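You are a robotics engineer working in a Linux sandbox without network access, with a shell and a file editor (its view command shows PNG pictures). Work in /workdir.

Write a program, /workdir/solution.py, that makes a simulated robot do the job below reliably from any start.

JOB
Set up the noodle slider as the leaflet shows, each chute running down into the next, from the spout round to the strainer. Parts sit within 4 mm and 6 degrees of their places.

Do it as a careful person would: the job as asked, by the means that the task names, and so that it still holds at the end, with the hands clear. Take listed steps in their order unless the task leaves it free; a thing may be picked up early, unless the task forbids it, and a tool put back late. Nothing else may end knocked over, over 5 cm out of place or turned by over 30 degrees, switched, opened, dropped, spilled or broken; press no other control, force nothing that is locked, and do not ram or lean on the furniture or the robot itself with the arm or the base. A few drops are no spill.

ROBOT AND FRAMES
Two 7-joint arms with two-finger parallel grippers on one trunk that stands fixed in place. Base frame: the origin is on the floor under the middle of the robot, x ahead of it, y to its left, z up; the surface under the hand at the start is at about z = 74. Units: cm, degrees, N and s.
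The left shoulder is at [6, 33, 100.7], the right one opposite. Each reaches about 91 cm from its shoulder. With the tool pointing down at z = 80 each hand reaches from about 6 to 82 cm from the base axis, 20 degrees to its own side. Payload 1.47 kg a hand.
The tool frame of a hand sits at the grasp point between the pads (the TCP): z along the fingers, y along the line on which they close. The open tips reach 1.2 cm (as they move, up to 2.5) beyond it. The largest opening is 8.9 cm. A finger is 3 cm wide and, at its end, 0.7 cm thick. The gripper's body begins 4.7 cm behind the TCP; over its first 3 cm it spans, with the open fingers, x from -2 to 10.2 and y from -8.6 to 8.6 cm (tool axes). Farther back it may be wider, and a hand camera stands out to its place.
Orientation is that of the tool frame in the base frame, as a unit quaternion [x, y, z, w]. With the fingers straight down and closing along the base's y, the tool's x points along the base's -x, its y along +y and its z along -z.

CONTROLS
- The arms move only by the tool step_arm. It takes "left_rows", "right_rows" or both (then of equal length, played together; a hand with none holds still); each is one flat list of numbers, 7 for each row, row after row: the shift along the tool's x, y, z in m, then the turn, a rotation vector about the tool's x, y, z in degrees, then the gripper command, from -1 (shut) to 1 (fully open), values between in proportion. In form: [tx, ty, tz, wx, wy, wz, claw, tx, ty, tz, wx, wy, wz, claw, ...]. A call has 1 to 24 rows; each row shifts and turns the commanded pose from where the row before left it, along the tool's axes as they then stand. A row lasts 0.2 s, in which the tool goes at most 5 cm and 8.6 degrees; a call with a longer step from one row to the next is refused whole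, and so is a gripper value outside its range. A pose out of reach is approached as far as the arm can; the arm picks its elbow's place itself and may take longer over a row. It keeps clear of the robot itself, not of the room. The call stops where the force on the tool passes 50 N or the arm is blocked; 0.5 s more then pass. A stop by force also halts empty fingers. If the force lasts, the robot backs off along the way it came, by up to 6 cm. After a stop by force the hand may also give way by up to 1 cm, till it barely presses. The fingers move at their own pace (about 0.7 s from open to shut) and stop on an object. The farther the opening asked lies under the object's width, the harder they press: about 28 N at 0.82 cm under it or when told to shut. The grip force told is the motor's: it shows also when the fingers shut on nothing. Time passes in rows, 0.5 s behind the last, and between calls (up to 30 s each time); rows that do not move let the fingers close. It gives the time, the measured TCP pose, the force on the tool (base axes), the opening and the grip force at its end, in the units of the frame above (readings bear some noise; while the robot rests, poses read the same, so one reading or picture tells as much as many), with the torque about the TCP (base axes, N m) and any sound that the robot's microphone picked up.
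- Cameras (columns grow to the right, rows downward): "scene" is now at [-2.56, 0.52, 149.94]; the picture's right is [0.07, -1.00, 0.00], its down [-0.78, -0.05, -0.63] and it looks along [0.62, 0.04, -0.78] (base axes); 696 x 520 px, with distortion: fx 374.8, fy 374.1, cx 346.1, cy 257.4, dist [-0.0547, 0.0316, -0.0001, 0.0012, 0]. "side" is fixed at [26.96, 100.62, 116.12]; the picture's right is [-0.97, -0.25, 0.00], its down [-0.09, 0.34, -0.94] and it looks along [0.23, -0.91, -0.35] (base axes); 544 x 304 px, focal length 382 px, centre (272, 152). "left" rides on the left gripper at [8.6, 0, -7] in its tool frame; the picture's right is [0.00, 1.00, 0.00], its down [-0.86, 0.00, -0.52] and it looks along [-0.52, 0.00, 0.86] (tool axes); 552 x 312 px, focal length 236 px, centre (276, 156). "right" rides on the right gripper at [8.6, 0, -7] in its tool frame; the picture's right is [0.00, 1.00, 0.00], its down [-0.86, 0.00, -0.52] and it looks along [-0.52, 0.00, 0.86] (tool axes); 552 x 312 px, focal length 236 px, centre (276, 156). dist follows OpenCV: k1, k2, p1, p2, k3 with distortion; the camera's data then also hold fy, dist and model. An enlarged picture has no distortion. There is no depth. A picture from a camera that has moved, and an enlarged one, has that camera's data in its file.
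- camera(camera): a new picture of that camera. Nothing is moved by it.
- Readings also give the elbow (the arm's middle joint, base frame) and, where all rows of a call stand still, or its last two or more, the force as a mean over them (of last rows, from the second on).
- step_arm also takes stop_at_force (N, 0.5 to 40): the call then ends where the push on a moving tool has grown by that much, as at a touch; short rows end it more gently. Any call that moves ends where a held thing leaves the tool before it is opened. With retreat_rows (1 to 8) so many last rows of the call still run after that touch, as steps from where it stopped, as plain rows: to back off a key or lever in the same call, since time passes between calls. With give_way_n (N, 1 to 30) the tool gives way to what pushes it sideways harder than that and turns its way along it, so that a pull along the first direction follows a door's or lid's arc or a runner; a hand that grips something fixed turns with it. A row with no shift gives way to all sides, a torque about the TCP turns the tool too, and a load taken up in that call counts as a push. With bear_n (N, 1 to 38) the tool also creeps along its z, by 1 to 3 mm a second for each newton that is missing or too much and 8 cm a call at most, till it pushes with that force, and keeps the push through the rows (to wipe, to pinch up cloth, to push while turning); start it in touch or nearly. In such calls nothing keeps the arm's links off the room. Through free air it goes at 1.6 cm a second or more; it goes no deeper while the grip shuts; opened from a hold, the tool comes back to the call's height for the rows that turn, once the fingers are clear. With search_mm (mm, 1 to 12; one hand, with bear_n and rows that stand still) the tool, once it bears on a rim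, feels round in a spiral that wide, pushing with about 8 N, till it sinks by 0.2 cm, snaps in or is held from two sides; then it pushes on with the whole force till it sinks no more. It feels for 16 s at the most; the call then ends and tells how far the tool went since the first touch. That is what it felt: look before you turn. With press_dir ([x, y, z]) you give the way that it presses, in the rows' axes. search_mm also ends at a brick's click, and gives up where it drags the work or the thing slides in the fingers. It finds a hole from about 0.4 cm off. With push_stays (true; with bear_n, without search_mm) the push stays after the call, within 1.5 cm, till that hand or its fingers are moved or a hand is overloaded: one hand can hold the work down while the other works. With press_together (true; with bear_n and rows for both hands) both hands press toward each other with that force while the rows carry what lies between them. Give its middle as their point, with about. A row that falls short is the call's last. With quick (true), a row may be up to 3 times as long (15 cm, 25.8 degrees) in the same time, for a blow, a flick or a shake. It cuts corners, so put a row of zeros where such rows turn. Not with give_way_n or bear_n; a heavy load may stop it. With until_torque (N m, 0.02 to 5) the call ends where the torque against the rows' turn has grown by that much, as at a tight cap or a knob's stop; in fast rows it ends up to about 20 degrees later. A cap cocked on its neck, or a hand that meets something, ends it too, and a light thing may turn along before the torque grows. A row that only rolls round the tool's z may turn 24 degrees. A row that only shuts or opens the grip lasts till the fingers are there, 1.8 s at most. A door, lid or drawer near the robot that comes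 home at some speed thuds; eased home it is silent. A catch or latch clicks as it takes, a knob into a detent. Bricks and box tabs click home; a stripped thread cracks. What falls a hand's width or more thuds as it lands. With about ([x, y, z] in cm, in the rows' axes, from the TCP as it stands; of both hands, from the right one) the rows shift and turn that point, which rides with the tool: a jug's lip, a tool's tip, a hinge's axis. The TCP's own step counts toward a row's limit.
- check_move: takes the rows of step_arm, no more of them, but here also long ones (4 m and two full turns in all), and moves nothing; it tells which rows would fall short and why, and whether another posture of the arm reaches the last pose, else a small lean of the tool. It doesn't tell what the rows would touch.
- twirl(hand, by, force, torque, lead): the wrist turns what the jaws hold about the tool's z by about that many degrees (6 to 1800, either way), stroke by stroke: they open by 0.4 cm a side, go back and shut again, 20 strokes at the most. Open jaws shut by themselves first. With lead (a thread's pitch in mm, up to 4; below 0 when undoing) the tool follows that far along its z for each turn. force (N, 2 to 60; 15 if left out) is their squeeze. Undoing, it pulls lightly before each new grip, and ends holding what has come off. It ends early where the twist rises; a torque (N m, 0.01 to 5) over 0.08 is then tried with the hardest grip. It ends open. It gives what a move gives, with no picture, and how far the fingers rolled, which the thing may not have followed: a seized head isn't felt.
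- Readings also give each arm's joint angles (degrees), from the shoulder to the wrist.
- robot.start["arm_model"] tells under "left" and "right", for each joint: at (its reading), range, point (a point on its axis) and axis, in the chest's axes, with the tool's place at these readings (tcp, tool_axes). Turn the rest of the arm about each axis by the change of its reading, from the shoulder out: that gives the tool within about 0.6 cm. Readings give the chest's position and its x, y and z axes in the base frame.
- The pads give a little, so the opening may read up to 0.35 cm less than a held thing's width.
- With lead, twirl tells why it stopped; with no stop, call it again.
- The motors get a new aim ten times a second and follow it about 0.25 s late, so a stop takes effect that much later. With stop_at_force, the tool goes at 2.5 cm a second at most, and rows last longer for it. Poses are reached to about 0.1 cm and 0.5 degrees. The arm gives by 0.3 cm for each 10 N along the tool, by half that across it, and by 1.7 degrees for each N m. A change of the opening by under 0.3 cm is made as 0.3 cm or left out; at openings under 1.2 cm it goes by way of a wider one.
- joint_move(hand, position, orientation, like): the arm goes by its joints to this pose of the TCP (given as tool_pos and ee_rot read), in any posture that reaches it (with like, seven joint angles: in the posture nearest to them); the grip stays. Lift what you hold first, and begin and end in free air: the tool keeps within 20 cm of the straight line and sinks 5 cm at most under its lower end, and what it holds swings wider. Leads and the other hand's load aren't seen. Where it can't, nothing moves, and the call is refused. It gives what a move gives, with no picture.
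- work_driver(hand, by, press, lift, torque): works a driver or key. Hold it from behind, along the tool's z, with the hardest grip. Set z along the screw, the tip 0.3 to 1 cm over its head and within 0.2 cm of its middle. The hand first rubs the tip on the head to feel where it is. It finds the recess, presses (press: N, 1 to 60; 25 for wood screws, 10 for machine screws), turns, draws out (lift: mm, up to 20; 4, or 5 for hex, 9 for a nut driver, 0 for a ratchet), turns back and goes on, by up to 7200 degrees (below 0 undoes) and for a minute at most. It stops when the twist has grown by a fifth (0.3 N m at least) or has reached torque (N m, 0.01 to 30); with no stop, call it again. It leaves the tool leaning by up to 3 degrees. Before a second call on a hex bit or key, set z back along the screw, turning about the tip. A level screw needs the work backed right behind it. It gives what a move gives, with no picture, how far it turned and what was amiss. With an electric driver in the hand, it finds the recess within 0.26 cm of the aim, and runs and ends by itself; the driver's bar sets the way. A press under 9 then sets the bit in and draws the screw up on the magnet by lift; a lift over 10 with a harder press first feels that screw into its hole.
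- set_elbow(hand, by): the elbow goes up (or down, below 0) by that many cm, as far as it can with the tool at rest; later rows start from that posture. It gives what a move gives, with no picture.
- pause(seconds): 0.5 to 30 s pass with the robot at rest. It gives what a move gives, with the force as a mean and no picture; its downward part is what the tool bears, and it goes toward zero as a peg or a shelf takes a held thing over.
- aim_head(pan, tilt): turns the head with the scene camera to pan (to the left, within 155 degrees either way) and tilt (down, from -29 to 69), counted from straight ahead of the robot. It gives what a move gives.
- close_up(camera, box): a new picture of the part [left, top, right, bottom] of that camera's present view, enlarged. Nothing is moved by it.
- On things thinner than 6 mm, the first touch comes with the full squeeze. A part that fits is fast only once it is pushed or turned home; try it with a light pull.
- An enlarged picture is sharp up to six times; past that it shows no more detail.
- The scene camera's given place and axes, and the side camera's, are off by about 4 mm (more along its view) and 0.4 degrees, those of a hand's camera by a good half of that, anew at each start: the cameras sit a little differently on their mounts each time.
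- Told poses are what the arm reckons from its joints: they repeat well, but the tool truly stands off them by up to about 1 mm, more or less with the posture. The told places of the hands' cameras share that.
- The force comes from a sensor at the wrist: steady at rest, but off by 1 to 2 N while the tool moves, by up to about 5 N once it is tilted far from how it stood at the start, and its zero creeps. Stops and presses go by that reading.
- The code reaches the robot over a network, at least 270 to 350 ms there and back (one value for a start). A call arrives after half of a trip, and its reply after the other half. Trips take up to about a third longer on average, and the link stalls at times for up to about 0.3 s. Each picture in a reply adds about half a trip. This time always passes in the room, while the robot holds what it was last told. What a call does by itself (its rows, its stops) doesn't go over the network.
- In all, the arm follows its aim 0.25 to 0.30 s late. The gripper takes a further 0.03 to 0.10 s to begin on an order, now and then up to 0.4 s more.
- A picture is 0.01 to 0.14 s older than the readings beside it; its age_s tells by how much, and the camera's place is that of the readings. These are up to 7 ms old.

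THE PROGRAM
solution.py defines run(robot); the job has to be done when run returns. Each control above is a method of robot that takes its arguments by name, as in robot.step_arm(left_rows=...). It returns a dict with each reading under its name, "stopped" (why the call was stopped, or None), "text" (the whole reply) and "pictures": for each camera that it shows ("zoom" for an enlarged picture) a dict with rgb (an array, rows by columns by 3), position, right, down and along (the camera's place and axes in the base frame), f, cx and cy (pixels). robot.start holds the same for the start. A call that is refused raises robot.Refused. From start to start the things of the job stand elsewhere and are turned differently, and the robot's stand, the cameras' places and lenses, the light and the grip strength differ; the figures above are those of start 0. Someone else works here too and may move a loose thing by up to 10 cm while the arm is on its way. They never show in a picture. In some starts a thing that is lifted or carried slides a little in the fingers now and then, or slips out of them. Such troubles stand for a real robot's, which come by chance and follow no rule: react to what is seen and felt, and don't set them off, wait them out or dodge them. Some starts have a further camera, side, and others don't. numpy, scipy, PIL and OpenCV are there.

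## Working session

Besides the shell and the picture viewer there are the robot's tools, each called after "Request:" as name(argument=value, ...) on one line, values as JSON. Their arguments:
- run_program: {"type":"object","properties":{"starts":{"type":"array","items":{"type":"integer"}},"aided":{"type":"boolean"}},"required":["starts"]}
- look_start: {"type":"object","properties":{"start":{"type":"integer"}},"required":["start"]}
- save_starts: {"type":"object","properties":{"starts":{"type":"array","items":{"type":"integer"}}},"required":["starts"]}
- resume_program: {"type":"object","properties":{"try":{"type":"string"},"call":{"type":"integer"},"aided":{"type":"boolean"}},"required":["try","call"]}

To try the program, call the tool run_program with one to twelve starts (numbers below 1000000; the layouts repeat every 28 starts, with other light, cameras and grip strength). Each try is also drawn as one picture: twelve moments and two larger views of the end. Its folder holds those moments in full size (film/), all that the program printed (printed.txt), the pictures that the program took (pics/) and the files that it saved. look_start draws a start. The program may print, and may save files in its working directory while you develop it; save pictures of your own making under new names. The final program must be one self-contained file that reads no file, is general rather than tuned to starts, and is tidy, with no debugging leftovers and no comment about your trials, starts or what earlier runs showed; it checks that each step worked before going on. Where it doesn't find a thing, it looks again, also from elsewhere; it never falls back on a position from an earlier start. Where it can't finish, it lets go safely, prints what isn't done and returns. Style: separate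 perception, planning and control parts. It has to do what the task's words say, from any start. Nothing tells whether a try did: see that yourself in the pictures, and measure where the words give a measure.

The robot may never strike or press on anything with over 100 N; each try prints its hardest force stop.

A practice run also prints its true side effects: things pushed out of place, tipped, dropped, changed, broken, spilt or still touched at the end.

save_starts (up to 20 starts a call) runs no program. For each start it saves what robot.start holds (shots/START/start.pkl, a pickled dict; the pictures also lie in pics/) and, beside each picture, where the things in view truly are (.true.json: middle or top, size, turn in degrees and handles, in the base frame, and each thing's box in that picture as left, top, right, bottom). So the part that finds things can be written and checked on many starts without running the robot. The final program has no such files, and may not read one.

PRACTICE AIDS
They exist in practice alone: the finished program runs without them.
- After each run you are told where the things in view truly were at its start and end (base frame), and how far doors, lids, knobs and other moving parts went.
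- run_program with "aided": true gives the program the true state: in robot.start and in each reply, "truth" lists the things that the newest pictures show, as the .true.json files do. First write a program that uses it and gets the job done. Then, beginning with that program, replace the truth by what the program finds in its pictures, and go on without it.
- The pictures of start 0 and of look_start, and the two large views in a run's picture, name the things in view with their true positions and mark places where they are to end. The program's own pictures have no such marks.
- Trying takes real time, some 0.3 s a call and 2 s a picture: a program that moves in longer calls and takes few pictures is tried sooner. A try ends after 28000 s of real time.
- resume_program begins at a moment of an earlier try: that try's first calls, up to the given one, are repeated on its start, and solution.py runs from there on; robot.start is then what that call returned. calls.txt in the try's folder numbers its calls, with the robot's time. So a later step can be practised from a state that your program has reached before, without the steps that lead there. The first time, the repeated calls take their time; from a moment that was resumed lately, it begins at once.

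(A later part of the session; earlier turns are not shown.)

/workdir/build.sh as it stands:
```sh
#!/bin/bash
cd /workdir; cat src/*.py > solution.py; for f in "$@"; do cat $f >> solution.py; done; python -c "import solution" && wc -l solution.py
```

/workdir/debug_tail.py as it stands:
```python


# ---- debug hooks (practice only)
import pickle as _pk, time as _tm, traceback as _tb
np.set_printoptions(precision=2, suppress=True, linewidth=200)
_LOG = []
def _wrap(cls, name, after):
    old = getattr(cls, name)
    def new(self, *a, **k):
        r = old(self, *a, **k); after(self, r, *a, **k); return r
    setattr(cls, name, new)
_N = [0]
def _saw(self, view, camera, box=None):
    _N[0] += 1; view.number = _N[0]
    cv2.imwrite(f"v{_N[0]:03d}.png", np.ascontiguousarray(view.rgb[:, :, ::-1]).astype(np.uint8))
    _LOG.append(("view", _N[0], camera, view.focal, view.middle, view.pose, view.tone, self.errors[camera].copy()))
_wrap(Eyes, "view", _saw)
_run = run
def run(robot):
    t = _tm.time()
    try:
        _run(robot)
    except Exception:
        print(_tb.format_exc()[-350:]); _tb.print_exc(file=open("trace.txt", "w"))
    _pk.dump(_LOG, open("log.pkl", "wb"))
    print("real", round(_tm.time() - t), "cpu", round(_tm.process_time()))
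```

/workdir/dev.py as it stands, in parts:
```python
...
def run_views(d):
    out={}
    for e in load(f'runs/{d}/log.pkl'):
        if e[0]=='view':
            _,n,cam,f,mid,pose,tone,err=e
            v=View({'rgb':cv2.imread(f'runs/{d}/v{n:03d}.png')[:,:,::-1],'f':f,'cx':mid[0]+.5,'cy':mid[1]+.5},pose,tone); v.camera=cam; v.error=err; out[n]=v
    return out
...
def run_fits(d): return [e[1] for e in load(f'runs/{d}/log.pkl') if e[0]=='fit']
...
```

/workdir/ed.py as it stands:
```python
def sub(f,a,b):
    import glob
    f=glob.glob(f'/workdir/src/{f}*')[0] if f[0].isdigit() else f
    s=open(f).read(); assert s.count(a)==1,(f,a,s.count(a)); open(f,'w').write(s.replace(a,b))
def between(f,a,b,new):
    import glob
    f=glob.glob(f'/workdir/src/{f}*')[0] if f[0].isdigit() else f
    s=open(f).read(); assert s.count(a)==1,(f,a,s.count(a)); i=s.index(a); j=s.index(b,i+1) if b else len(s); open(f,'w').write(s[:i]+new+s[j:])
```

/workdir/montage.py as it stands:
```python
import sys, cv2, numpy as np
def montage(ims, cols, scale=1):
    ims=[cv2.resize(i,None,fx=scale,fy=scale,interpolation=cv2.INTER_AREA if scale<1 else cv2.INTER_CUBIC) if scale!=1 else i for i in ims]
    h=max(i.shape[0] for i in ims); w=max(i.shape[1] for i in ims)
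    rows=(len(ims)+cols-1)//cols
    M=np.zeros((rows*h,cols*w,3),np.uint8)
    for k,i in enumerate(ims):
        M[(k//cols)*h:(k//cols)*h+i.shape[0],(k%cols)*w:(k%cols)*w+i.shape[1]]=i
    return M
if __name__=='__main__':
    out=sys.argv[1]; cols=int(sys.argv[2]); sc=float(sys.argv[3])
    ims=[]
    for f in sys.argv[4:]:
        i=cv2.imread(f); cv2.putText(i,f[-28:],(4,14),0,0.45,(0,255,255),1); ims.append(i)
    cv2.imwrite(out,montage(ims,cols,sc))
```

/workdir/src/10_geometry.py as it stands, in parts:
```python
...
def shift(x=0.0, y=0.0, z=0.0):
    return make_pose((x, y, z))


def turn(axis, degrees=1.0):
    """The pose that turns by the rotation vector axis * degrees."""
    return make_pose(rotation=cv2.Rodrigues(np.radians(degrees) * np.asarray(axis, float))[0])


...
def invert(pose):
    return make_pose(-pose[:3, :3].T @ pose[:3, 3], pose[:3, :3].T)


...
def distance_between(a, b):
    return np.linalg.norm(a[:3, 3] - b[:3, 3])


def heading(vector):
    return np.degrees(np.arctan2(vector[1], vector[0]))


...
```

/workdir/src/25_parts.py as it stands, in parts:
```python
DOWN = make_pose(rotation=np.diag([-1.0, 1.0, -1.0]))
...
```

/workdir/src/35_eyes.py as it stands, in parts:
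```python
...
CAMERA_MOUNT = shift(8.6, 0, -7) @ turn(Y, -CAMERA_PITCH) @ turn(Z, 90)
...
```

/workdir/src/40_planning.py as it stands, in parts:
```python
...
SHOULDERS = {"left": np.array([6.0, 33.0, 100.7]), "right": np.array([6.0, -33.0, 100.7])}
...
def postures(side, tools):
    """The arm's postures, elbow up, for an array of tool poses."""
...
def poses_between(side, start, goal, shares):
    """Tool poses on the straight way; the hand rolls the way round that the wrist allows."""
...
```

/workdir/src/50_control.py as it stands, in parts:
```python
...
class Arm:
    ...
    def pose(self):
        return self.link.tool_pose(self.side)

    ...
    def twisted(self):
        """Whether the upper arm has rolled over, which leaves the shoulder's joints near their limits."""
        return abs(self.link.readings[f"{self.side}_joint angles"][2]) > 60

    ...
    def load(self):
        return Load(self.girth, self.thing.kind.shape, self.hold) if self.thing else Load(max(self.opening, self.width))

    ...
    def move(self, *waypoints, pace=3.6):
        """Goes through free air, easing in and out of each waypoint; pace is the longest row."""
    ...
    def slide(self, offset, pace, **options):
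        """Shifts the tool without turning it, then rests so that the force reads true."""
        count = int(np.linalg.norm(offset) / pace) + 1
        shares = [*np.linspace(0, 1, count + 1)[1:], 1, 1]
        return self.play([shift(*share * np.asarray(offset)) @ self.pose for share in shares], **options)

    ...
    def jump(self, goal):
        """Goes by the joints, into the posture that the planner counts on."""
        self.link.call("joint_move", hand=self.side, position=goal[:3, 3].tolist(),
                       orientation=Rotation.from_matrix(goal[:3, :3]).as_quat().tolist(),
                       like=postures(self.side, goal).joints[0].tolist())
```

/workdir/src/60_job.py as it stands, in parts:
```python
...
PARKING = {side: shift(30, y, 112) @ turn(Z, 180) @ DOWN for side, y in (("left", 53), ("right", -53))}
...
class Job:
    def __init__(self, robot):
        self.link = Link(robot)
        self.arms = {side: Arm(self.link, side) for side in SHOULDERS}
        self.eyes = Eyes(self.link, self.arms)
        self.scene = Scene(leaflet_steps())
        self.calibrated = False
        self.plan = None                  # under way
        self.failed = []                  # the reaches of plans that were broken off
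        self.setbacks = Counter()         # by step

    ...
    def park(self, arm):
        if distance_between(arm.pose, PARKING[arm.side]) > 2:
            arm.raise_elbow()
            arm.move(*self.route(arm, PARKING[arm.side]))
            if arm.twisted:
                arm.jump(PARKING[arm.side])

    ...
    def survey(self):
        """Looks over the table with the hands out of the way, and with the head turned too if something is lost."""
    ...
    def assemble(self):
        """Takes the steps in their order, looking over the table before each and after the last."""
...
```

```bash
cd /workdir && sed -n 515,572p runs/029_start10/calls.txt | cut -c1-150; sed -n 150,166p runs/029_start10/detail.txt | cut -c1-200;  grep -h -E "elbow by|jump" runs/029_start*/detail.txt | grep -v "jump call [24] " | cut -c1-120
```

```text
515 964.6 s step_arm
516 966.3 s step_arm
517 966.7 s close_up
518 967.3 s close_up
519 970.2 s step_arm
520 973.1 s step_arm
521 973.5 s close_up
522 974.0 s close_up
523 979.1 s step_arm
524 983.5 s step_arm
525 984.9 s aim_head
526 985.3 s close_up
527 985.9 s close_up
528 986.5 s close_up
529 987.0 s close_up
530 992.3 s step_arm
531 996.2 s step_arm
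532 997.9 s set_elbow
533 998.3 s close_up
534 1000.4 s step_arm
535 1001.6 s set_elbow
536 1002.0 s close_up
537 1004.6 s step_arm
538 1006.1 s step_arm
539 1007.4 s set_elbow
540 1008.6 s step_arm
541 1010.0 s set_elbow
542 1015.0 s step_arm
543 1019.1 s step_arm
544 1020.6 s aim_head
545 1021.0 s close_up
546 1021.6 s close_up
547 1022.2 s close_up
548 1022.9 s close_up
549 1028.7 s step_arm
550 1033.3 s step_arm
551 1035.5 s set_elbow
552 1036.0 s close_up
553 1037.9 s step_arm
554 1039.2 s set_elbow
555 1039.6 s close_up
556 1042.7 s step_arm
557 1044.2 s step_arm
558 1045.4 s set_elbow
559 1047.2 s step_arm
560 1048.4 s set_elbow
561 1049.9 s step_arm
562 1051.3 s step_arm
563 1052.6 s set_elbow
564 1057.2 s step_arm
565 1061.5 s step_arm
566 1062.9 s aim_head
567 1063.3 s close_up
568 1063.9 s close_up
569 1064.5 s close_up
570 1065.1 s close_up
571 1071.8 s step_arm
572 1072.2 s close_up
   survey v 152 lost [] changed []
== chute on the short pillar call 475 t 886.0
   seat v [156, 157] q 0.55 f 0.54 s 0.27 c -1.00 d[-0.04 -0.03 -0.07] r[ 0.  -0.  -0.2]
   measure v [158, 159] q 1.00 f 1.00 s 0.70 c 1.00 d[-0.1   0.01 -0.15] r[ 0. -0.  0.]
   plan left cost 2.1 gap 1.07 w 4.20 slant 24 set by left J [ 68  49   8  74   5  36 -26] model J7 -30 elbow off 2
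   measure v [160, 161] q 0.99 f 0.95 s 0.64 c 0.99 d[-0.02 -0.03  0.01] r[ 0.2 -0.   0. ]
   opening 0.00 -> 4.16 F [0.3, -0.6, 0.1] call 490
   set in at [ 47.36 -15.96  83.36] call 491
   hold v [162, 163] q 0.87 f 0.76 s 0.55 c 0.87 d[-0.02 -0.02  0.05] r[ 0.1 -0.2 -0.2]
   hold v [164, 165] q 0.84 f 0.78 s 0.57 c 0.84 d[-0.01 -0.    0.01] r[0.  0.1 0.1]
   poke True 0.00 [ 0.17 -0.04  0.11] <1.2 [ 0.08 -0.04  0.09] -0.3 -0.5 -0.5 -0.6 -0.6 -0.3 -0.5 2.5 6.8 9.4 13.2 5.4
   hold v [166, 167] q 0.84 f 0.73 s 0.57 c 0.84 d[ 0.01  0.   -0.01] r[-0.  -0.1  0.1]
   opening 5.76 -> 5.81 F [0.2, -0.7, 0.0] call 519
   left at J [ 88  25 -35  99  -8  46  63] model J7 74 elbow off 6
   measure v [168, 169] q 0.97 f 0.89 s 0.63 c 0.97 d[ 0.03 -0.02  0.06] r[-0.  -0.2  0.6]
   SITS True [ 0.02 -0.02  0.06] [-0.  -0.2  0.6]
   survey v 170 lost [] changed []
   elbow by 3.9 J [  23  -18  -36  155  -16   41 -113] model J7 -125 elbow off 6
   elbow by 10.5 J [ 174  -26 -126   99  -14   58  -39] model J7 -55 elbow off 8
   elbow by 5.7 J [ 175  -49 -115   75  -37   72  -35] model J7 -59 elbow off 12
   elbow by 12.9 J [175 -66 -93  77 -62  81 -19] model J7 -53 elbow off 19
   elbow by 11.6 J [175 -64 -93  77 -60  81 -19] model J7 -53 elbow off 19
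   elbow by 16.6 J [ 174  -17 -132  109    9   44  -56] model J7 -68 elbow off 6
   elbow by 3.9 J [ 172  -38 -127   88  -12   53  -49] model J7 -70 elbow off 10
   elbow by 15.8 J [175 -71 -92  91 -68  64  -7] model J7 -57 elbow off 24
   elbow by 14.3 J [175 -68 -93  91 -65  63  -8] model J7 -56 elbow off 24
   elbow by 13.4 J [175 -65 -93  90 -62  64  -9] model J7 -55 elbow off 23
   elbow by 13.6 J [ 96 -11 -59 115  -9  72 -50] model J7 -57 elbow off 4
   elbow by 4.4 J [ 108  -12 -106  105  -12   72  -87] model J7 -96 elbow off 5
   elbow by 6.5 J [ 156   18 -123  118   16   73  -64] model J7 -51 elbow off 8
   jump call 712 J [-40 -31   0 120   0  91 -40] model J7 -40 elbow off 0
   elbow by 5.6 J [ 114  -32 -158  108   21   79 -138] model J7 -145 elbow off 5
   jump call 99 J [-40 -31   0 120   0  91 -40] model J7 -40 elbow off 0
   jump call 522 J [-40 -31   0 120   0  91 -40] model J7 -40 elbow off 0
   elbow by 4.2 J [ 44  42  24  84 -15  48 -19] model J7 -32 elbow off 5
   elbow by 3.4 J [-101  -17  147  122   13   44   38] model J7 48 elbow off 4
   jump call 883 J [-40 -31   0 120   0  91 -40] model J7 -40 elbow off 0
   elbow by 14.3 J [-103  -26  150  102    0   55   95] model J7 105 elbow off 5
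   jump call 1038 J [-40 -31   0 120   0  91 -40] model J7 -40 elbow off 0
   elbow by 2.9 J [  6 -25  24 131  11  73 -43] model J7 -33 elbow off 6
   elbow by 6.8 J [ 34  58  21  68  34  28 -75] model J7 -85 elbow off 4
   elbow by 9.2 J [ 128  -24 -149  105   31   75   -4] model J7 -11 elbow off 5
   elbow by 3.5 J [ 164  -25 -127  106  -23   61   92] model J7 76 elbow off 8
   jump call 406 J [-40 -31   0 120   0  91 -40] model J7 -40 elbow off 0
   elbow by 4.7 J [ -6  32  23  94 -14  57 -43] model J7 -52 elbow off 4
   elbow by 4.8 J [ 175  -40 -129   88  -29   56  -18] model J7 -39 elbow off 10
   elbow by 4.9 J [ 175  -55 -124   66  -39   68  -23] model J7 -45 elbow off 10
   elbow by 5.3 J [ 151  -18 -144  103   -1   55  -58] model J7 -67 elbow off 4
   elbow by 5.1 J [ 175  -46 -128   79  -33   62  -20] model J7 -41 elbow off 10
   elbow by 4.7 J [ 174  -40 -130   80  -26   62  -24] model J7 -43 elbow off 9
   jump call 325 J [-40 -31   0 120   0  91 -40] model J7 -40 elbow off 0
```

```bash
cd /workdir && for s in 1 2 4 7 8 9 11; do echo "--- $s"; grep -E -B3 "elbow by .*J \[ *-?1[0-9][0-9] " runs/029_start$s/detail.txt | cut -c1-150 | grep -v poke; done; sed -n 176,182p runs/029_start10/detail.txt >/dev/null; python - <<'E'
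import pickle
d=pickle.load(open('/workdir/shots/0/start.pkl','rb'))
for j in d['arm_model']['left']['joints'] if isinstance(d['arm_model']['left'],dict) and 'joints' in d['arm_model']['left'] else [d['arm_model']['left']]: print(j)
E
```

```text
--- 1
--- 2
--- 4
--- 7
     last fit v [32, 33, 34] q 0.57 f 0.55 s 0.26 c 0.57 d[0.15 0.01 0.  ] r[ 0.1 -1.4  2.6]
== dipping cup call 79 t 182.0
   seat v [35, 36] q 0.88 f 0.78 s 0.43 c -1.00 d[-0.09  0.01 -0.03] r[ 0.2 -0.  -0.2]
   elbow by 5.6 J [ 114  -32 -158  108   21   79 -138] model J7 -145 elbow off 5
--
   SITS True [-0.01  0.04 -0.11] [-0.7 -0.2  0.1]
   survey v 177 lost [] changed []
== shortest pillar call 840 t 1642.7
   elbow by 3.4 J [-101  -17  147  122   13   44   38] model J7 48 elbow off 4
--
   SITS True [0.   0.02 0.05] [-0.2  0.1 -0.3]
   survey v 225 lost [] changed []
== short pillar call 988 t 1893.8
   elbow by 14.3 J [-103  -26  150  102    0   55   95] model J7 105 elbow off 5
--- 8
   meeting [ 55.   -32.    84.02] cost 5.2 slants 45 45 lean 0
   elbow by 6.8 J [ 34  58  21  68  34  28 -75] model J7 -85 elbow off 4
   hold v [131, 132] q 0.70 f 0.64 s 0.34 c 0.70 d[-0.02 -0.    0.  ] r[-0.2  0.3 -0.1]
   elbow by 9.2 J [ 128  -24 -149  105   31   75   -4] model J7 -11 elbow off 5
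--
   measure v [143, 144] q 0.54 f 0.50 s 0.19 c 0.54 d[ 0.06 -0.07  0.19] r[ 0.1  0.3 -0.1]
   SITS True [ 0.09 -0.08  0.19] [ 0.1  0.3 -0.1]
   NOTE call 403 right hand out of reach, approached as far as the arm can: row 1
   elbow by 3.5 J [ 164  -25 -127  106  -23   61   92] model J7 76 elbow off 8
--- 9
   survey v 82 lost [] changed []
== tall pillar call 277 t 514.5
   NOTE call 280 left hand out of reach, approached as far as the arm can: row 1
   elbow by 4.8 J [ 175  -40 -129   88  -29   56  -18] model J7 -39 elbow off 10
   NOTE call 283 left hand out of reach, approached as far as the arm can: row 1
   elbow by 4.9 J [ 175  -55 -124   66  -39   68  -23] model J7 -45 elbow off 10
   seat v [86, 87] q 0.79 f 0.55 s 0.41 c -1.00 d[0.05 0.03 0.26] r[0.  0.2 0.2]
   elbow by 5.3 J [ 151  -18 -144  103   -1   55  -58] model J7 -67 elbow off 4
--
   set in at [63.02 -2.46 74.82] call 295
   hold v [92, 93] q 0.57 f 0.48 s 0.18 c 0.57 d[-0.09 -0.07  0.07] r[-0.2  0.5 -0.2]
   NOTE call 299 left hand out of reach, approached as far as the arm can: row 1
   elbow by 5.1 J [ 175  -46 -128   79  -33   62  -20] model J7 -41 elbow off 10
--
   measure v [98, 99] q 0.50 f 0.38 s 0.24 c 0.50 d[ 0.04 -0.01 -0.03] r[-0.  -0.3  0.1]
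   SITS True [ 0.   -0.   -0.03] [-0.  -0.3  0.1]
   NOTE call 322 left hand out of reach, approached as far as the arm can: row 1
   elbow by 4.7 J [ 174  -40 -130   80  -26   62  -24] model J7 -43 elbow off 9
--- 11
{'at': [-40.63, -27.99, 22.52, 127.55, 10.54, 78.77, 157.44], 'range': [[-175.0, 175.0], [-116.0, 118.0], [-175.0, 175.0], [-3.0, 181.0], [-175.0, 175.0], [-95.0, 178.0], [-175.0, 175.0]], 'point': [[6.0, 33.0, 0.0], [6.0, 33.0, 0.0], [-4.43, 24.05, 25.87], [0.12, 25.31, 28.15], [33.05, 37.48, 28.96], [33.05, 37.48, 28.96], [40.07, 40.4, 19.26]], 'axis': [[0.0, 0.0, -1.0], [-0.6512, 0.7589, 0.0], [0.3561, 0.3056, -0.8831], [-0.3449, 0.9213, 0.1797], [-0.9056, -0.377, 0.1945], [-0.3843, 0.9232, 0.0002], [-0.0001, -0.0003, 1.0]], 'slides': [False, False, False, False, False, False, False], 'tcp': [40.07, 40.41, 4.28], 'tool_axes': [[-1.0, -0.0007, -0.0001], [-0.0007, 1.0, 0.0003], [0.0001, 0.0003, -1.0]]}
```

```bash
cd /workdir && cat > tmp/x_flip.py <<'E'

np.set_printoptions(precision=0, suppress=True, linewidth=200)
class Done(Exception): pass
def J(arm): return np.round(arm.link.readings[arm.side + "_joint angles"]).astype(int)
def high_over(side, goal):
    shoulder, level = SHOULDERS[side], turn(Z, heading(goal[:, 1]) - 90) @ DOWN
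    poses = [shift(*(goal[:2, 3] + share * (shoulder[:2] - goal[:2, 3])), 113) @ level for share in np.arange(0, 0.6, 0.05)]
    return next(pose for pose in poses if postures(side, pose).strain[0] < 0.6)
def travel(self, arm, goal):
    route = self.route(arm, goal)
    print("route", [p[:3, 3] for p in route], J(arm))
    for a, b in zip([arm.pose] + route, route):
        n = int(distance_between(a, b) / 7) + 1
        for p in poses_between(arm.side, a, b, np.linspace(0, 1, n + 1)[1:]):
            arm.move(p); print("  ", p[:3, 3], J(arm), postures(arm.side, p).joints[0][:4])
    self.park(arm); print("parked", J(arm))
    h = high_over(arm.side, goal); arm.jump(h); print("high", h[:3, 3], J(arm))
    route = self.route(arm, goal)
    for a, b in zip([arm.pose] + route, route):
        n = int(distance_between(a, b) / 7) + 1
        for p in poses_between(arm.side, a, b, np.linspace(0, 1, n + 1)[1:]):
            arm.move(p); print("  ", p[:3, 3], J(arm), postures(arm.side, p).joints[0][:4])
    raise Done
_mount = Job.mount
def mount(self, step):
    print(step.name); Job.travel = travel; _mount(self, step)
Job.mount = mount
def run(robot):
    job = Job(robot)
    try: job.assemble()
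    except Done: pass
E
./build.sh tmp/x_flip.py
```

```text
2216 solution.py
```

Request:
resume_program(try="029_start10", call=529)

```text
start 10: the program ran to its end; ended at 1712 s after 303 calls; force stops 0; side effects: none; picture: runs/033_start10/film.png
truly, at the start (base frame, cm): shortest pillar middle [26.5, 25.5, 76.8], turned -56.0 degrees; noodle chute middle [24.6, -37.7, 76.4], turned 86.0 degrees; short pillar middle [55.4, 30.8, 79.7], turned -93.0 degrees; noodle chute middle [32.3, -35.5, 76.4], turned -94.0 degrees; tall pillar middle [54.6, 14.6, 82.0], turned -93.0 degrees; noodle chute middle [49.6, -34.4, 76.4], turned 95.0 degrees; tallest pillar middle [55.1, 25.4, 84.2], turned -93.0 degrees; noodle chute middle [56.2, -30.0, 76.4], turned 88.0 degrees; water pump middle [73.3, 20.9, 76.0], turned 81.0 degrees; noodle strainer middle [28.1, 11.2, 75.6], turned -91.0 degrees; dipping cup middle [45.7, 49.9, 76.8], turned -105.0 degrees; riser pipe middle [55.7, 36.2, 85.0], turned -93.0 degrees; water spout middle [39.3, 23.1, 76.1], turned -65.0 degrees; slider base middle [45.3, -5.0, 76.6], turned -90.0 degrees; pillar holder middle [55.1, 25.4, 75.0], turned -93.0 degrees; slider leaflet middle [78.6, -8.8, 87.3], turned -91.0 degrees
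truly, at the end (base frame, cm): shortest pillar middle [39.0, -10.5, 77.5], turned -90.0 degrees; noodle chute middle [47.5, -16.0, 85.9], turned -180.0 degrees; short pillar middle [47.5, -16.0, 79.7], turned -90.0 degrees; noodle chute middle [32.3, -35.5, 76.4], turned -94.0 degrees; tall pillar middle [53.0, -7.5, 82.0], turned -90.0 degrees; noodle chute middle [49.6, -34.4, 76.4], turned 95.0 degrees; tallest pillar middle [44.5, -2.0, 84.2], turned -90.0 degrees; noodle chute middle [39.0, -10.5, 81.4], turned 90.0 degrees; water pump middle [39.0, 5.6, 78.0], turned 90.0 degrees; noodle strainer middle [39.0, -1.9, 77.6], turned -91.0 degrees; dipping cup middle [50.9, 5.6, 78.8], turned -99.0 degrees; riser pipe middle [55.7, 36.2, 85.0], turned -93.0 degrees; water spout middle [39.3, 23.1, 76.1], turned -65.0 degrees
At the dipping cup: the base doesn't show well.
At the dipping cup: the base doesn't show well.
At the dipping cup: the base doesn't show well.
At the dipping cup: the base doesn't show well.
At the dipping cup: the base doesn't show well.
At the dipping cup: the base doesn't show well.
At the dipping cup: the base doesn't show well.
At the dipping cup: the base doesn't show well.
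```

```bash
cd /workdir && cat > tmp/g.py <<'E'
from dev import *
out=[]
for d,n in (('029_start10',174),('029_start9',86)):
    V=run_views(d); v=V[n]; out.append((v.camera,np.round(v.pose@invert(CAMERA_MOUNT@v.error),4).tolist()))
for s in range(12):
    print(s,[round(r['quality'],2) for r in run_fits(f'029_start{s}') if r['stage']=='calibrate'])
open('tmp/goals.txt','w').write(repr(out))
E
./py tmp/g.py; python - <<'E'
s=open('/workdir/tmp/x_flip.py').read()
i=s.index('_mount =')
s=s[:i].replace('    raise Done\n','    self.park(arm); print("parked", J(arm))\n')+'GOALS = '+open('/workdir/tmp/goals.txt').read()+'''
def run(robot):
    job = Job(robot)
    for arm in job.arms.values():
        arm.slide(max(107 - arm.pose[2, 3], 0) * Z, pace=3); arm.jump(PARKING[arm.side])
    job.survey()
    for side, goal in GOALS: travel(job, job.arms[side], np.array(goal))
'''
open('/workdir/tmp/x_flip.py','w').write(s)
E
./build.sh tmp/x_flip.py
```

```text
0 [np.float64(0.88), np.float64(0.93), np.float64(0.87), np.float64(0.94), np.float64(0.92), np.float64(0.91), np.float64(0.91), np.float64(0.88), np.float64(0.84)]
1 [np.float64(0.92), np.float64(0.91), np.float64(0.91), np.float64(0.95), np.float64(0.92), np.float64(0.89), np.float64(0.92), np.float64(0.79), np.float64(0.84)]
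2 [np.float64(0.9), np.float64(0.93), np.float64(0.83), np.float64(0.92), np.float64(0.91), np.float64(0.9), np.float64(0.91), np.float64(0.87), np.float64(0.84)]
3 [np.float64(0.88), np.float64(0.92), np.float64(0.92), np.float64(0.94), np.float64(0.92), np.float64(0.9), np.float64(0.92), np.float64(0.88), np.float64(0.87)]
4 [np.float64(0.9), np.float64(0.92), np.float64(0.9), np.float64(0.93), np.float64(0.91), np.float64(0.92), np.float64(0.92), np.float64(0.88), np.float64(0.87)]
5 [np.float64(0.92), np.float64(0.87), np.float64(0.91), np.float64(0.88), np.float64(0.91), np.float64(0.87), np.float64(0.91), np.float64(0.85), np.float64(0.82)]
6 [np.float64(0.89), np.float64(0.91), np.float64(0.94), np.float64(0.95), np.float64(0.89), np.float64(0.92), np.float64(0.87), np.float64(0.93), np.float64(0.82)]
7 [np.float64(0.89), np.float64(0.91), np.float64(0.92), np.float64(0.94), np.float64(0.88), np.float64(0.92), np.float64(0.87), np.float64(0.93), np.float64(0.82)]
8 [np.float64(0.94), np.float64(0.89), np.float64(0.92), np.float64(0.87), np.float64(0.91), np.float64(0.88), np.float64(0.92), np.float64(0.88), np.float64(0.8)]
9 [np.float64(0.91), np.float64(0.92), np.float64(0.88), np.float64(0.94), np.float64(0.91), np.float64(0.92), np.float64(0.92), np.float64(0.87), np.float64(0.89)]
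10 [np.float64(0.92), np.float64(0.91), np.float64(0.93), np.float64(0.94), np.float64(0.9), np.float64(0.92), np.float64(0.86), np.float64(0.94), np.float64(0.85)]
11 [np.float64(0.94), np.float64(0.9), np.float64(0.92), np.float64(0.93), np.float64(0.9), np.float64(0.92), np.float64(0.88), np.float64(0.94), np.float64(0.88)]
2215 solution.py
```

Request:
run_program(starts=[10])

```text
start 10: the program ran to its end; ended at 116 s after 51 calls; force stops 0; side effects: none; picture: runs/034_start10/film.png
truly, at the start (base frame, cm): shortest pillar middle [26.5, 25.5, 76.8], turned -56.0 degrees; noodle chute middle [24.6, -37.7, 76.4], turned 86.0 degrees; short pillar middle [55.4, 30.8, 79.7], turned -93.0 degrees; noodle chute middle [32.3, -35.5, 76.4], turned -94.0 degrees; tall pillar middle [54.6, 14.6, 82.0], turned -93.0 degrees; noodle chute middle [49.6, -34.4, 76.4], turned 95.0 degrees; tallest pillar middle [55.1, 25.4, 84.2], turned -93.0 degrees; noodle chute middle [56.2, -30.0, 76.4], turned 88.0 degrees; water pump middle [73.3, 20.9, 76.0], turned 81.0 degrees; noodle strainer middle [28.1, 11.2, 75.6], turned -91.0 degrees; dipping cup middle [45.7, 49.9, 76.8], turned -105.0 degrees; riser pipe middle [55.7, 36.2, 85.0], turned -93.0 degrees; water spout middle [39.3, 23.1, 76.1], turned -65.0 degrees; slider base middle [45.3, -5.0, 76.6], turned -90.0 degrees; pillar holder middle [55.1, 25.4, 75.0], turned -93.0 degrees; slider leaflet middle [78.6, -8.8, 87.3], turned -91.0 degrees
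truly, at the end (base frame, cm): shortest pillar middle [26.5, 25.5, 76.8], turned -56.0 degrees; noodle chute middle [24.6, -37.7, 76.4], turned 86.0 degrees; short pillar middle [55.4, 30.8, 79.7], turned -93.0 degrees; noodle chute middle [32.3, -35.5, 76.4], turned -94.0 degrees; tall pillar middle [54.6, 14.6, 82.0], turned -93.0 degrees; noodle chute middle [49.6, -34.4, 76.4], turned 95.0 degrees; tallest pillar middle [55.1, 25.4, 84.2], turned -93.0 degrees; noodle chute middle [56.2, -30.0, 76.4], turned 88.0 degrees; water pump middle [73.3, 20.9, 76.0], turned 81.0 degrees; noodle strainer middle [28.1, 11.2, 75.6], turned -91.0 degrees; dipping cup middle [45.7, 49.9, 76.8], turned -105.0 degrees; riser pipe middle [55.7, 36.2, 85.0], turned -93.0 degrees; water spout middle [39.3, 23.1, 76.1], turned -65.0 degrees
route [array([48., -7., 96.])] [-40 -31   0 120   0  90 -40]
   [ 32.  47. 110.] [-34 -35   4 125   3  90 -40] [-29. -35.  -0. 125.]
   [ 34.  41. 109.] [-30 -37   9 129   7  89 -42] [-18. -36.  -0. 129.]
   [ 36.  35. 107.] [-25 -36  13 131  11  86 -42] [ -7. -35.  -0. 131.]
   [ 37.  29. 106.] [-21 -34  18 131  15  83 -44] [  4. -32.  -0. 132.]
   [ 39.  23. 104.] [-16 -30  23 130  18  78 -45] [ 13. -27.  -0. 131.]
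   [ 41.  17. 103.] [-12 -23  28 127  18  72 -45] [ 21. -20.  -0. 128.]
   [ 43.  11. 101.] [ -9 -14  33 124  17  66 -46] [ 27. -12.  -0. 124.]
   [45.  5. 99.] [ -6  -4  38 117  12  62 -46] [ 33.  -3.   0. 117.]
   [47. -1. 98.] [ -2   9  41 109   4  58 -44] [ 37.   7.   0. 109.]
   [48. -7. 96.] [  3  22  44  99  -6  57 -44] [40. 17.  0. 99.]
parked [-40 -30   0 120   0  91 -40]
high [ 46.  -5. 113.] [ 42  19   1  65   0  96 -46]
   [ 47.  -6. 107.] [ 41  16   2  80   3  81 -48] [42. 16.  0. 80.]
   [ 48.  -7. 102.] [ 39  15   2  91   6  69 -51] [41. 15.  0. 91.]
   [48. -7. 96.] [ 37  17   3  99  10  57 -55] [40. 17.  0. 99.]
parked [ -1 -36 -25 120 -15  93 -23]
route [array([59., -4., 92.])] [ -1 -36 -25 120 -15  93 -23]
   [ 33.  47. 110.] [  4 -37 -22 124 -12  90 -21] [-29. -33.  -0. 125.]
   [ 36.  42. 108.] [  8 -35 -18 128  -8  85 -20] [-18. -33.  -0. 128.]
   [ 39.  36. 106.] [ 12 -32 -15 130  -4  80 -20] [ -7. -30.  -0. 130.]
   [ 42.  30. 104.] [ 16 -26 -12 130  -1  74 -21] [  2. -26.  -0. 130.]
   [ 44.  25. 102.] [ 20 -20  -9 129   2  67 -23] [ 10. -19.  -0. 128.]
   [ 47.  19. 100.] [ 24 -11  -7 125   5  62 -26] [ 16. -11.  -0. 125.]
   [50. 13. 98.] [ 26  -2  -5 119   7  57 -29] [ 22.  -2.   0. 119.]
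   [53.  7. 96.] [ 28   8  -2 111   8  54 -32] [ 26.   8.   0. 111.]
   [56.  2. 94.] [ 30  18   0 101   8  52 -35] [ 30.  18.   0. 102.]
   [59. -4. 92.] [ 31  29   3  89   7  52 -38] [33. 29.  0. 89.]
parked [ -1 -36 -26 120 -15  94 -23]
high [ 51.   2. 113.] [ 34  17   1  68   0  95 -33]
   [ 53.   0. 108.] [ 34  18   1  77   1  83 -33] [34. 17.  0. 77.]
   [ 55.  -1. 102.] [ 32  19   1  84   3  71 -35] [34. 20.  0. 84.]
   [57. -3. 97.] [ 32  24   2  88   4  61 -36] [33. 23.  0. 88.]
   [59. -4. 92.] [ 31  29   3  89   7  52 -38] [33. 29.  0. 89.]
parked [ -3 -35 -24 120 -14  93 -24]
```

```bash
cd /workdir && python - <<'E'
from ed import *
sub('50','''"""Whether the upper arm has rolled over, which leaves the shoulder's joints near their limits."""''','''"""Whether the upper arm has drifted into a roll, which in time drives the shoulder's joints to their limits."""''')
sub('50','_joint angles"][2]) > 60','_joint angles"][2]) > 12')
E
grep -B8 -A14 "no longer between" runs/029_start10/detail.txt | cut -c1-200; echo ------; grep -B14 -A40 "can't take over" runs/029_start2/detail.txt | cut -c1-200
```

```text
   measure v [122, 123] q 0.51 f 0.35 s 0.24 c 0.51 d[0.03 0.06 0.18] r[ 0.1 -0.3  0.1]
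   SITS True [0.01 0.06 0.18] [ 0.1 -0.3  0.1]
   survey v 124 lost [] changed []
== chute on the shortest pillar call 406 t 756.8
   seat v [128, 129] q 0.65 f 0.60 s 0.29 c -1.00 d[-0.19 -0.12 -0.2 ] r[ 0.  -0.  -0.3]
   measure v [130, 131] q 0.99 f 0.98 s 0.68 c 0.99 d[-0.1  -0.05 -0.12] r[ 0. -0. -0.]
   plan left cost 1.9 gap 0.84 w 4.20 slant 12 set by left J [ 92  52 -30  68  33  57 -36] model J7 -23 elbow off 6
   measure v [132, 133] q 0.59 f 0.04 s 0.42 c 0.08 d[ 0.29 -0.23 -0.63] r[ 0.2  0.  -0.5]
   !! call 418 the chute is no longer between the fingers
   opening 7.57 -> 7.56 F [0.3, -0.4, 0.4] call 419
   survey v 134 lost [] changed [('chute', 24.5, -42.9, 76.4, 85, 0)]
== chute on the shortest pillar call 427 t 799.4
   seat v [138, 139] q 0.67 f 0.62 s 0.31 c -1.00 d[0.11 0.15 0.15] r[-0.  -0.1  0.1]
   measure v [140, 141] q 0.99 f 0.97 s 0.63 c 0.99 d[-0.06  0.07  0.17] r[0.2 0.  0. ]
   plan right cost 1.5 gap 0.72 w 4.20 slant 0 set by right J [ 35  17 -34 118  13  49 -95] model J7 -86 elbow off 4
   measure v [142, 143] q 0.98 f 0.91 s 0.59 c 0.98 d[ 0.02 -0.    0.01] r[0.1 0.  0. ]
   opening 0.00 -> 4.16 F [-0.3, 0.1, 0.3] call 439
   set in at [ 38.98 -10.29  79.1 ] call 440
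   hold v [144, 145] q 0.88 f 0.82 s 0.56 c 0.88 d[-0.04 -0.1  -0.11] r[-0.   0.2 -0. ]
   hold v [146, 147] q 0.82 f 0.73 s 0.47 c 0.82 d[-0.01  0.01  0.01] r[ 0.1  0.3 -0.1]
   poke True 0.00 [ 0.01 -0.01 -0.15] <1.4 [-0.   -0.01 -0.04] 0.3 -0.1 -0.3 -0.3 -0.1 -0.3 0.2 1.5 5.4 12.2 1.3
   hold v [148, 149] q 0.81 f 0.75 s 0.45 c 0.81 d[-0.01 -0.01  0.  ] r[-0.   0.2  0.1]
   opening 5.76 -> 5.81 F [-0.3, 0.1, 0.6] call 466
------
   !! call 334 the short pillar slipped out of the fingers
   opening 1.00 -> 0.99 F [-0.5, 0.1, -0.3] call 335
   survey v 112 lost ['short pillar'] changed []
   traces of short pillar [[47.8, -3.7, 77.5], [48.7, -4.0, 75.9]]
   locate v [120, 121, 122] ('short pil', 48.2, -3.5, 77.2, -33, 90)
     last fit v [120, 121, 122] q 0.84 f 0.72 s 0.35 c 0.84 d[ 0.01 -0.01  0.  ] r[-3.  -4.6 -0. ]
== short pillar call 357 t 675.4
   seat v [123, 124] q 0.72 f 0.43 s 0.34 c -1.00 d[0.15 0.25 0.26] r[ 0.2  0.  -0. ]
   measure v [125, 126] q 0.58 f 0.44 s 0.22 c 0.58 d[-0.14 -0.22 -0.16] r[-0.5  0.2 -0.4]
   plan left cost 3.0 gap 0.38 w 2.20 slant 15 set by right J [ 56  26  -9 102 -13  56 -68] model J7 -65 elbow off 1
   measure v [127, 128] q 0.49 f 0.36 s 0.19 c 0.49 d[-0.01  0.01  0.03] r[0.2 0.1 0. ]
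   opening 0.00 -> 2.2 F [-0.3, -0.1, -0.3] call 372
   HANDOVER call 373
   hold v [129, 130] q 0.59 f 0.47 s 0.23 c 0.59 d[ 0.04  0.05 -0.01] r[0.6 0.3 0.1]
   !! call 375 the right hand can't take over the short pillar
   PUT DOWN call 375
   hold v [131, 132] q 0.61 f 0.48 s 0.25 c 0.61 d[-0.01 -0.   -0.  ] r[0.1 0.2 0. ]
   set in at [42.8  32.21 75.14] call 378
   hold v [133, 134] q 0.62 f 0.48 s 0.25 c 0.62 d[ 0.02 -0.02  0.02] r[ 0.1  0.1 -0.2]
   hold v [135, 136] q 0.63 f 0.51 s 0.28 c 0.63 d[-0.   -0.02  0.01] r[-0.1 -0.1 -0.1]
   poke True 0.00 [-0.07  0.05 -0.11] <0.9 [-0.04  0.1  -0.02] -0.7 -0.5 -0.6 -0.5 -0.5 -0.5 -0.6 2.2 6.9 15.0 0.0
   hold v [137, 138] q 0.65 f 0.54 s 0.27 c 0.65 d[-0.01 -0.    0.01] r[0.3 0.4 0. ]
   opening 3.80 -> 3.76 F [-0.4, -0.2, -0.4] call 404
   left at J [ 40 -19 -24 159 -36  37 -78] model J7 -87 elbow off 4
   opening 4.76 -> 4.75 F [-0.4, 0.0, -0.5] call 406
   survey v 139 lost [] changed []
== short pillar call 413 t 814.4
   seat v [143, 144] q 0.69 f 0.42 s 0.34 c -1.00 d[-0.04 -0.03  0.09] r[0.  0.  0.2]
   measure v [145, 146] q 0.88 f 0.83 s 0.43 c 0.88 d[ 0.28 -0.18  0.08] r[ 8.9 11.8 -0.1]
   plan left cost 2.4 gap 0.63 w 2.20 slant 1 set by right J [  1 -10   4 151   1  38  61] model J7 62 elbow off 0
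   measure v [147, 148] q 0.75 f 0.69 s 0.35 c 0.75 d[0.02 0.06 0.02] r[ 0.2 -0.   0. ]
   opening 0.00 -> 2.2 F [-0.6, 0.0, -0.5] call 428
   HANDOVER call 429
   hold v [149, 150] q 0.58 f 0.50 s 0.29 c 0.58 d[0.03 0.05 0.01] r[-0.2  0.2  0.8]
   meeting [41.   24.   84.02] cost 3.8 slants 45 45 lean 0
   hold v [151, 152] q 0.41 f 0.37 s 0.17 c 0.41 d[0.05 0.01 0.02] r[ 0.  -0.4 -0.2]
   measure v [153, 154] q 0.66 f 0.53 s 0.30 c 0.66 d[-0.18  0.02  0.17] r[-0.7  0.2 -0.1]
   plan right cost 0.0 gap 1.80 w 2.20 slant 45 set by right J [ 61  14   6 119 -73  27 -22] model J7 -23 elbow off 1
   measure v [155, 156] q 0.50 f 0.42 s 0.18 c 0.50 d[ 0.06  0.06 -0.1 ] r[0.3 0.4 0.3]
   opening 0.00 -> 2.2 F [0.0, -2.6, 0.1] call 444
   opening 3.80 -> 3.85 F [-0.6, 0.1, -0.6] call 445
   left at J [-6 29  3 96 17 97 22] model J7 21 elbow off 1
   set in at [ 52.41 -10.83  74.88] call 447
   hold v [157, 158] q 0.62 f 0.55 s 0.22 c 0.62 d[ 0.06 -0.07 -0.09] r[-0.3  0.2 -0.1]
   hold v [159, 160] q 0.44 f 0.36 s 0.12 c 0.44 d[ 0.03 -0.03  0.04] r[-0.1  0.2  0.1]
   poke True 0.00 [ 0.01 -0.12 -0.17] <1.4 [ 0.02 -0.05 -0.03] 0.4 0.3 0.1 2.3 -0.4 0.3 0.6 0.4 4.4 9.8 13.8 4.2
   hold v [161, 162] q 0.43 f 0.32 s 0.13 c 0.43 d[-0.01 -0.02  0.  ] r[-0.1  0.   0.1]
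   opening 3.80 -> 3.76 F [0.1, -0.9, -0.2] call 475
   left at J [ 38  12 -13 113   3  55  46] model J7 48 elbow off 1
   measure v [163, 164] q 0.48 f 0.40 s 0.18 c 0.46 d[ 0.04 -0.    0.05] r[-0.2  0.2  0. ]
   SITS True [0.06 0.01 0.05] [-0.2  0.2  0. ]
   survey v 165 lost [] changed []
== chute on the shortest pillar call 484 t 960.5
   seat v [169, 170] q 0.72 f 0.68 s 0.26 c -1.00 d[0.14 0.14 0.23] r[0.  0.  0.1]
   measure v [171, 172] q 0.99 f 0.98 s 0.66 c 0.99 d[0.1  0.11 0.04] r[ 0.4 -0.   0.2]
```

```bash
cd /workdir && ./build.sh debug_tail.py dbg_a.py
```

```text
2306 solution.py
```

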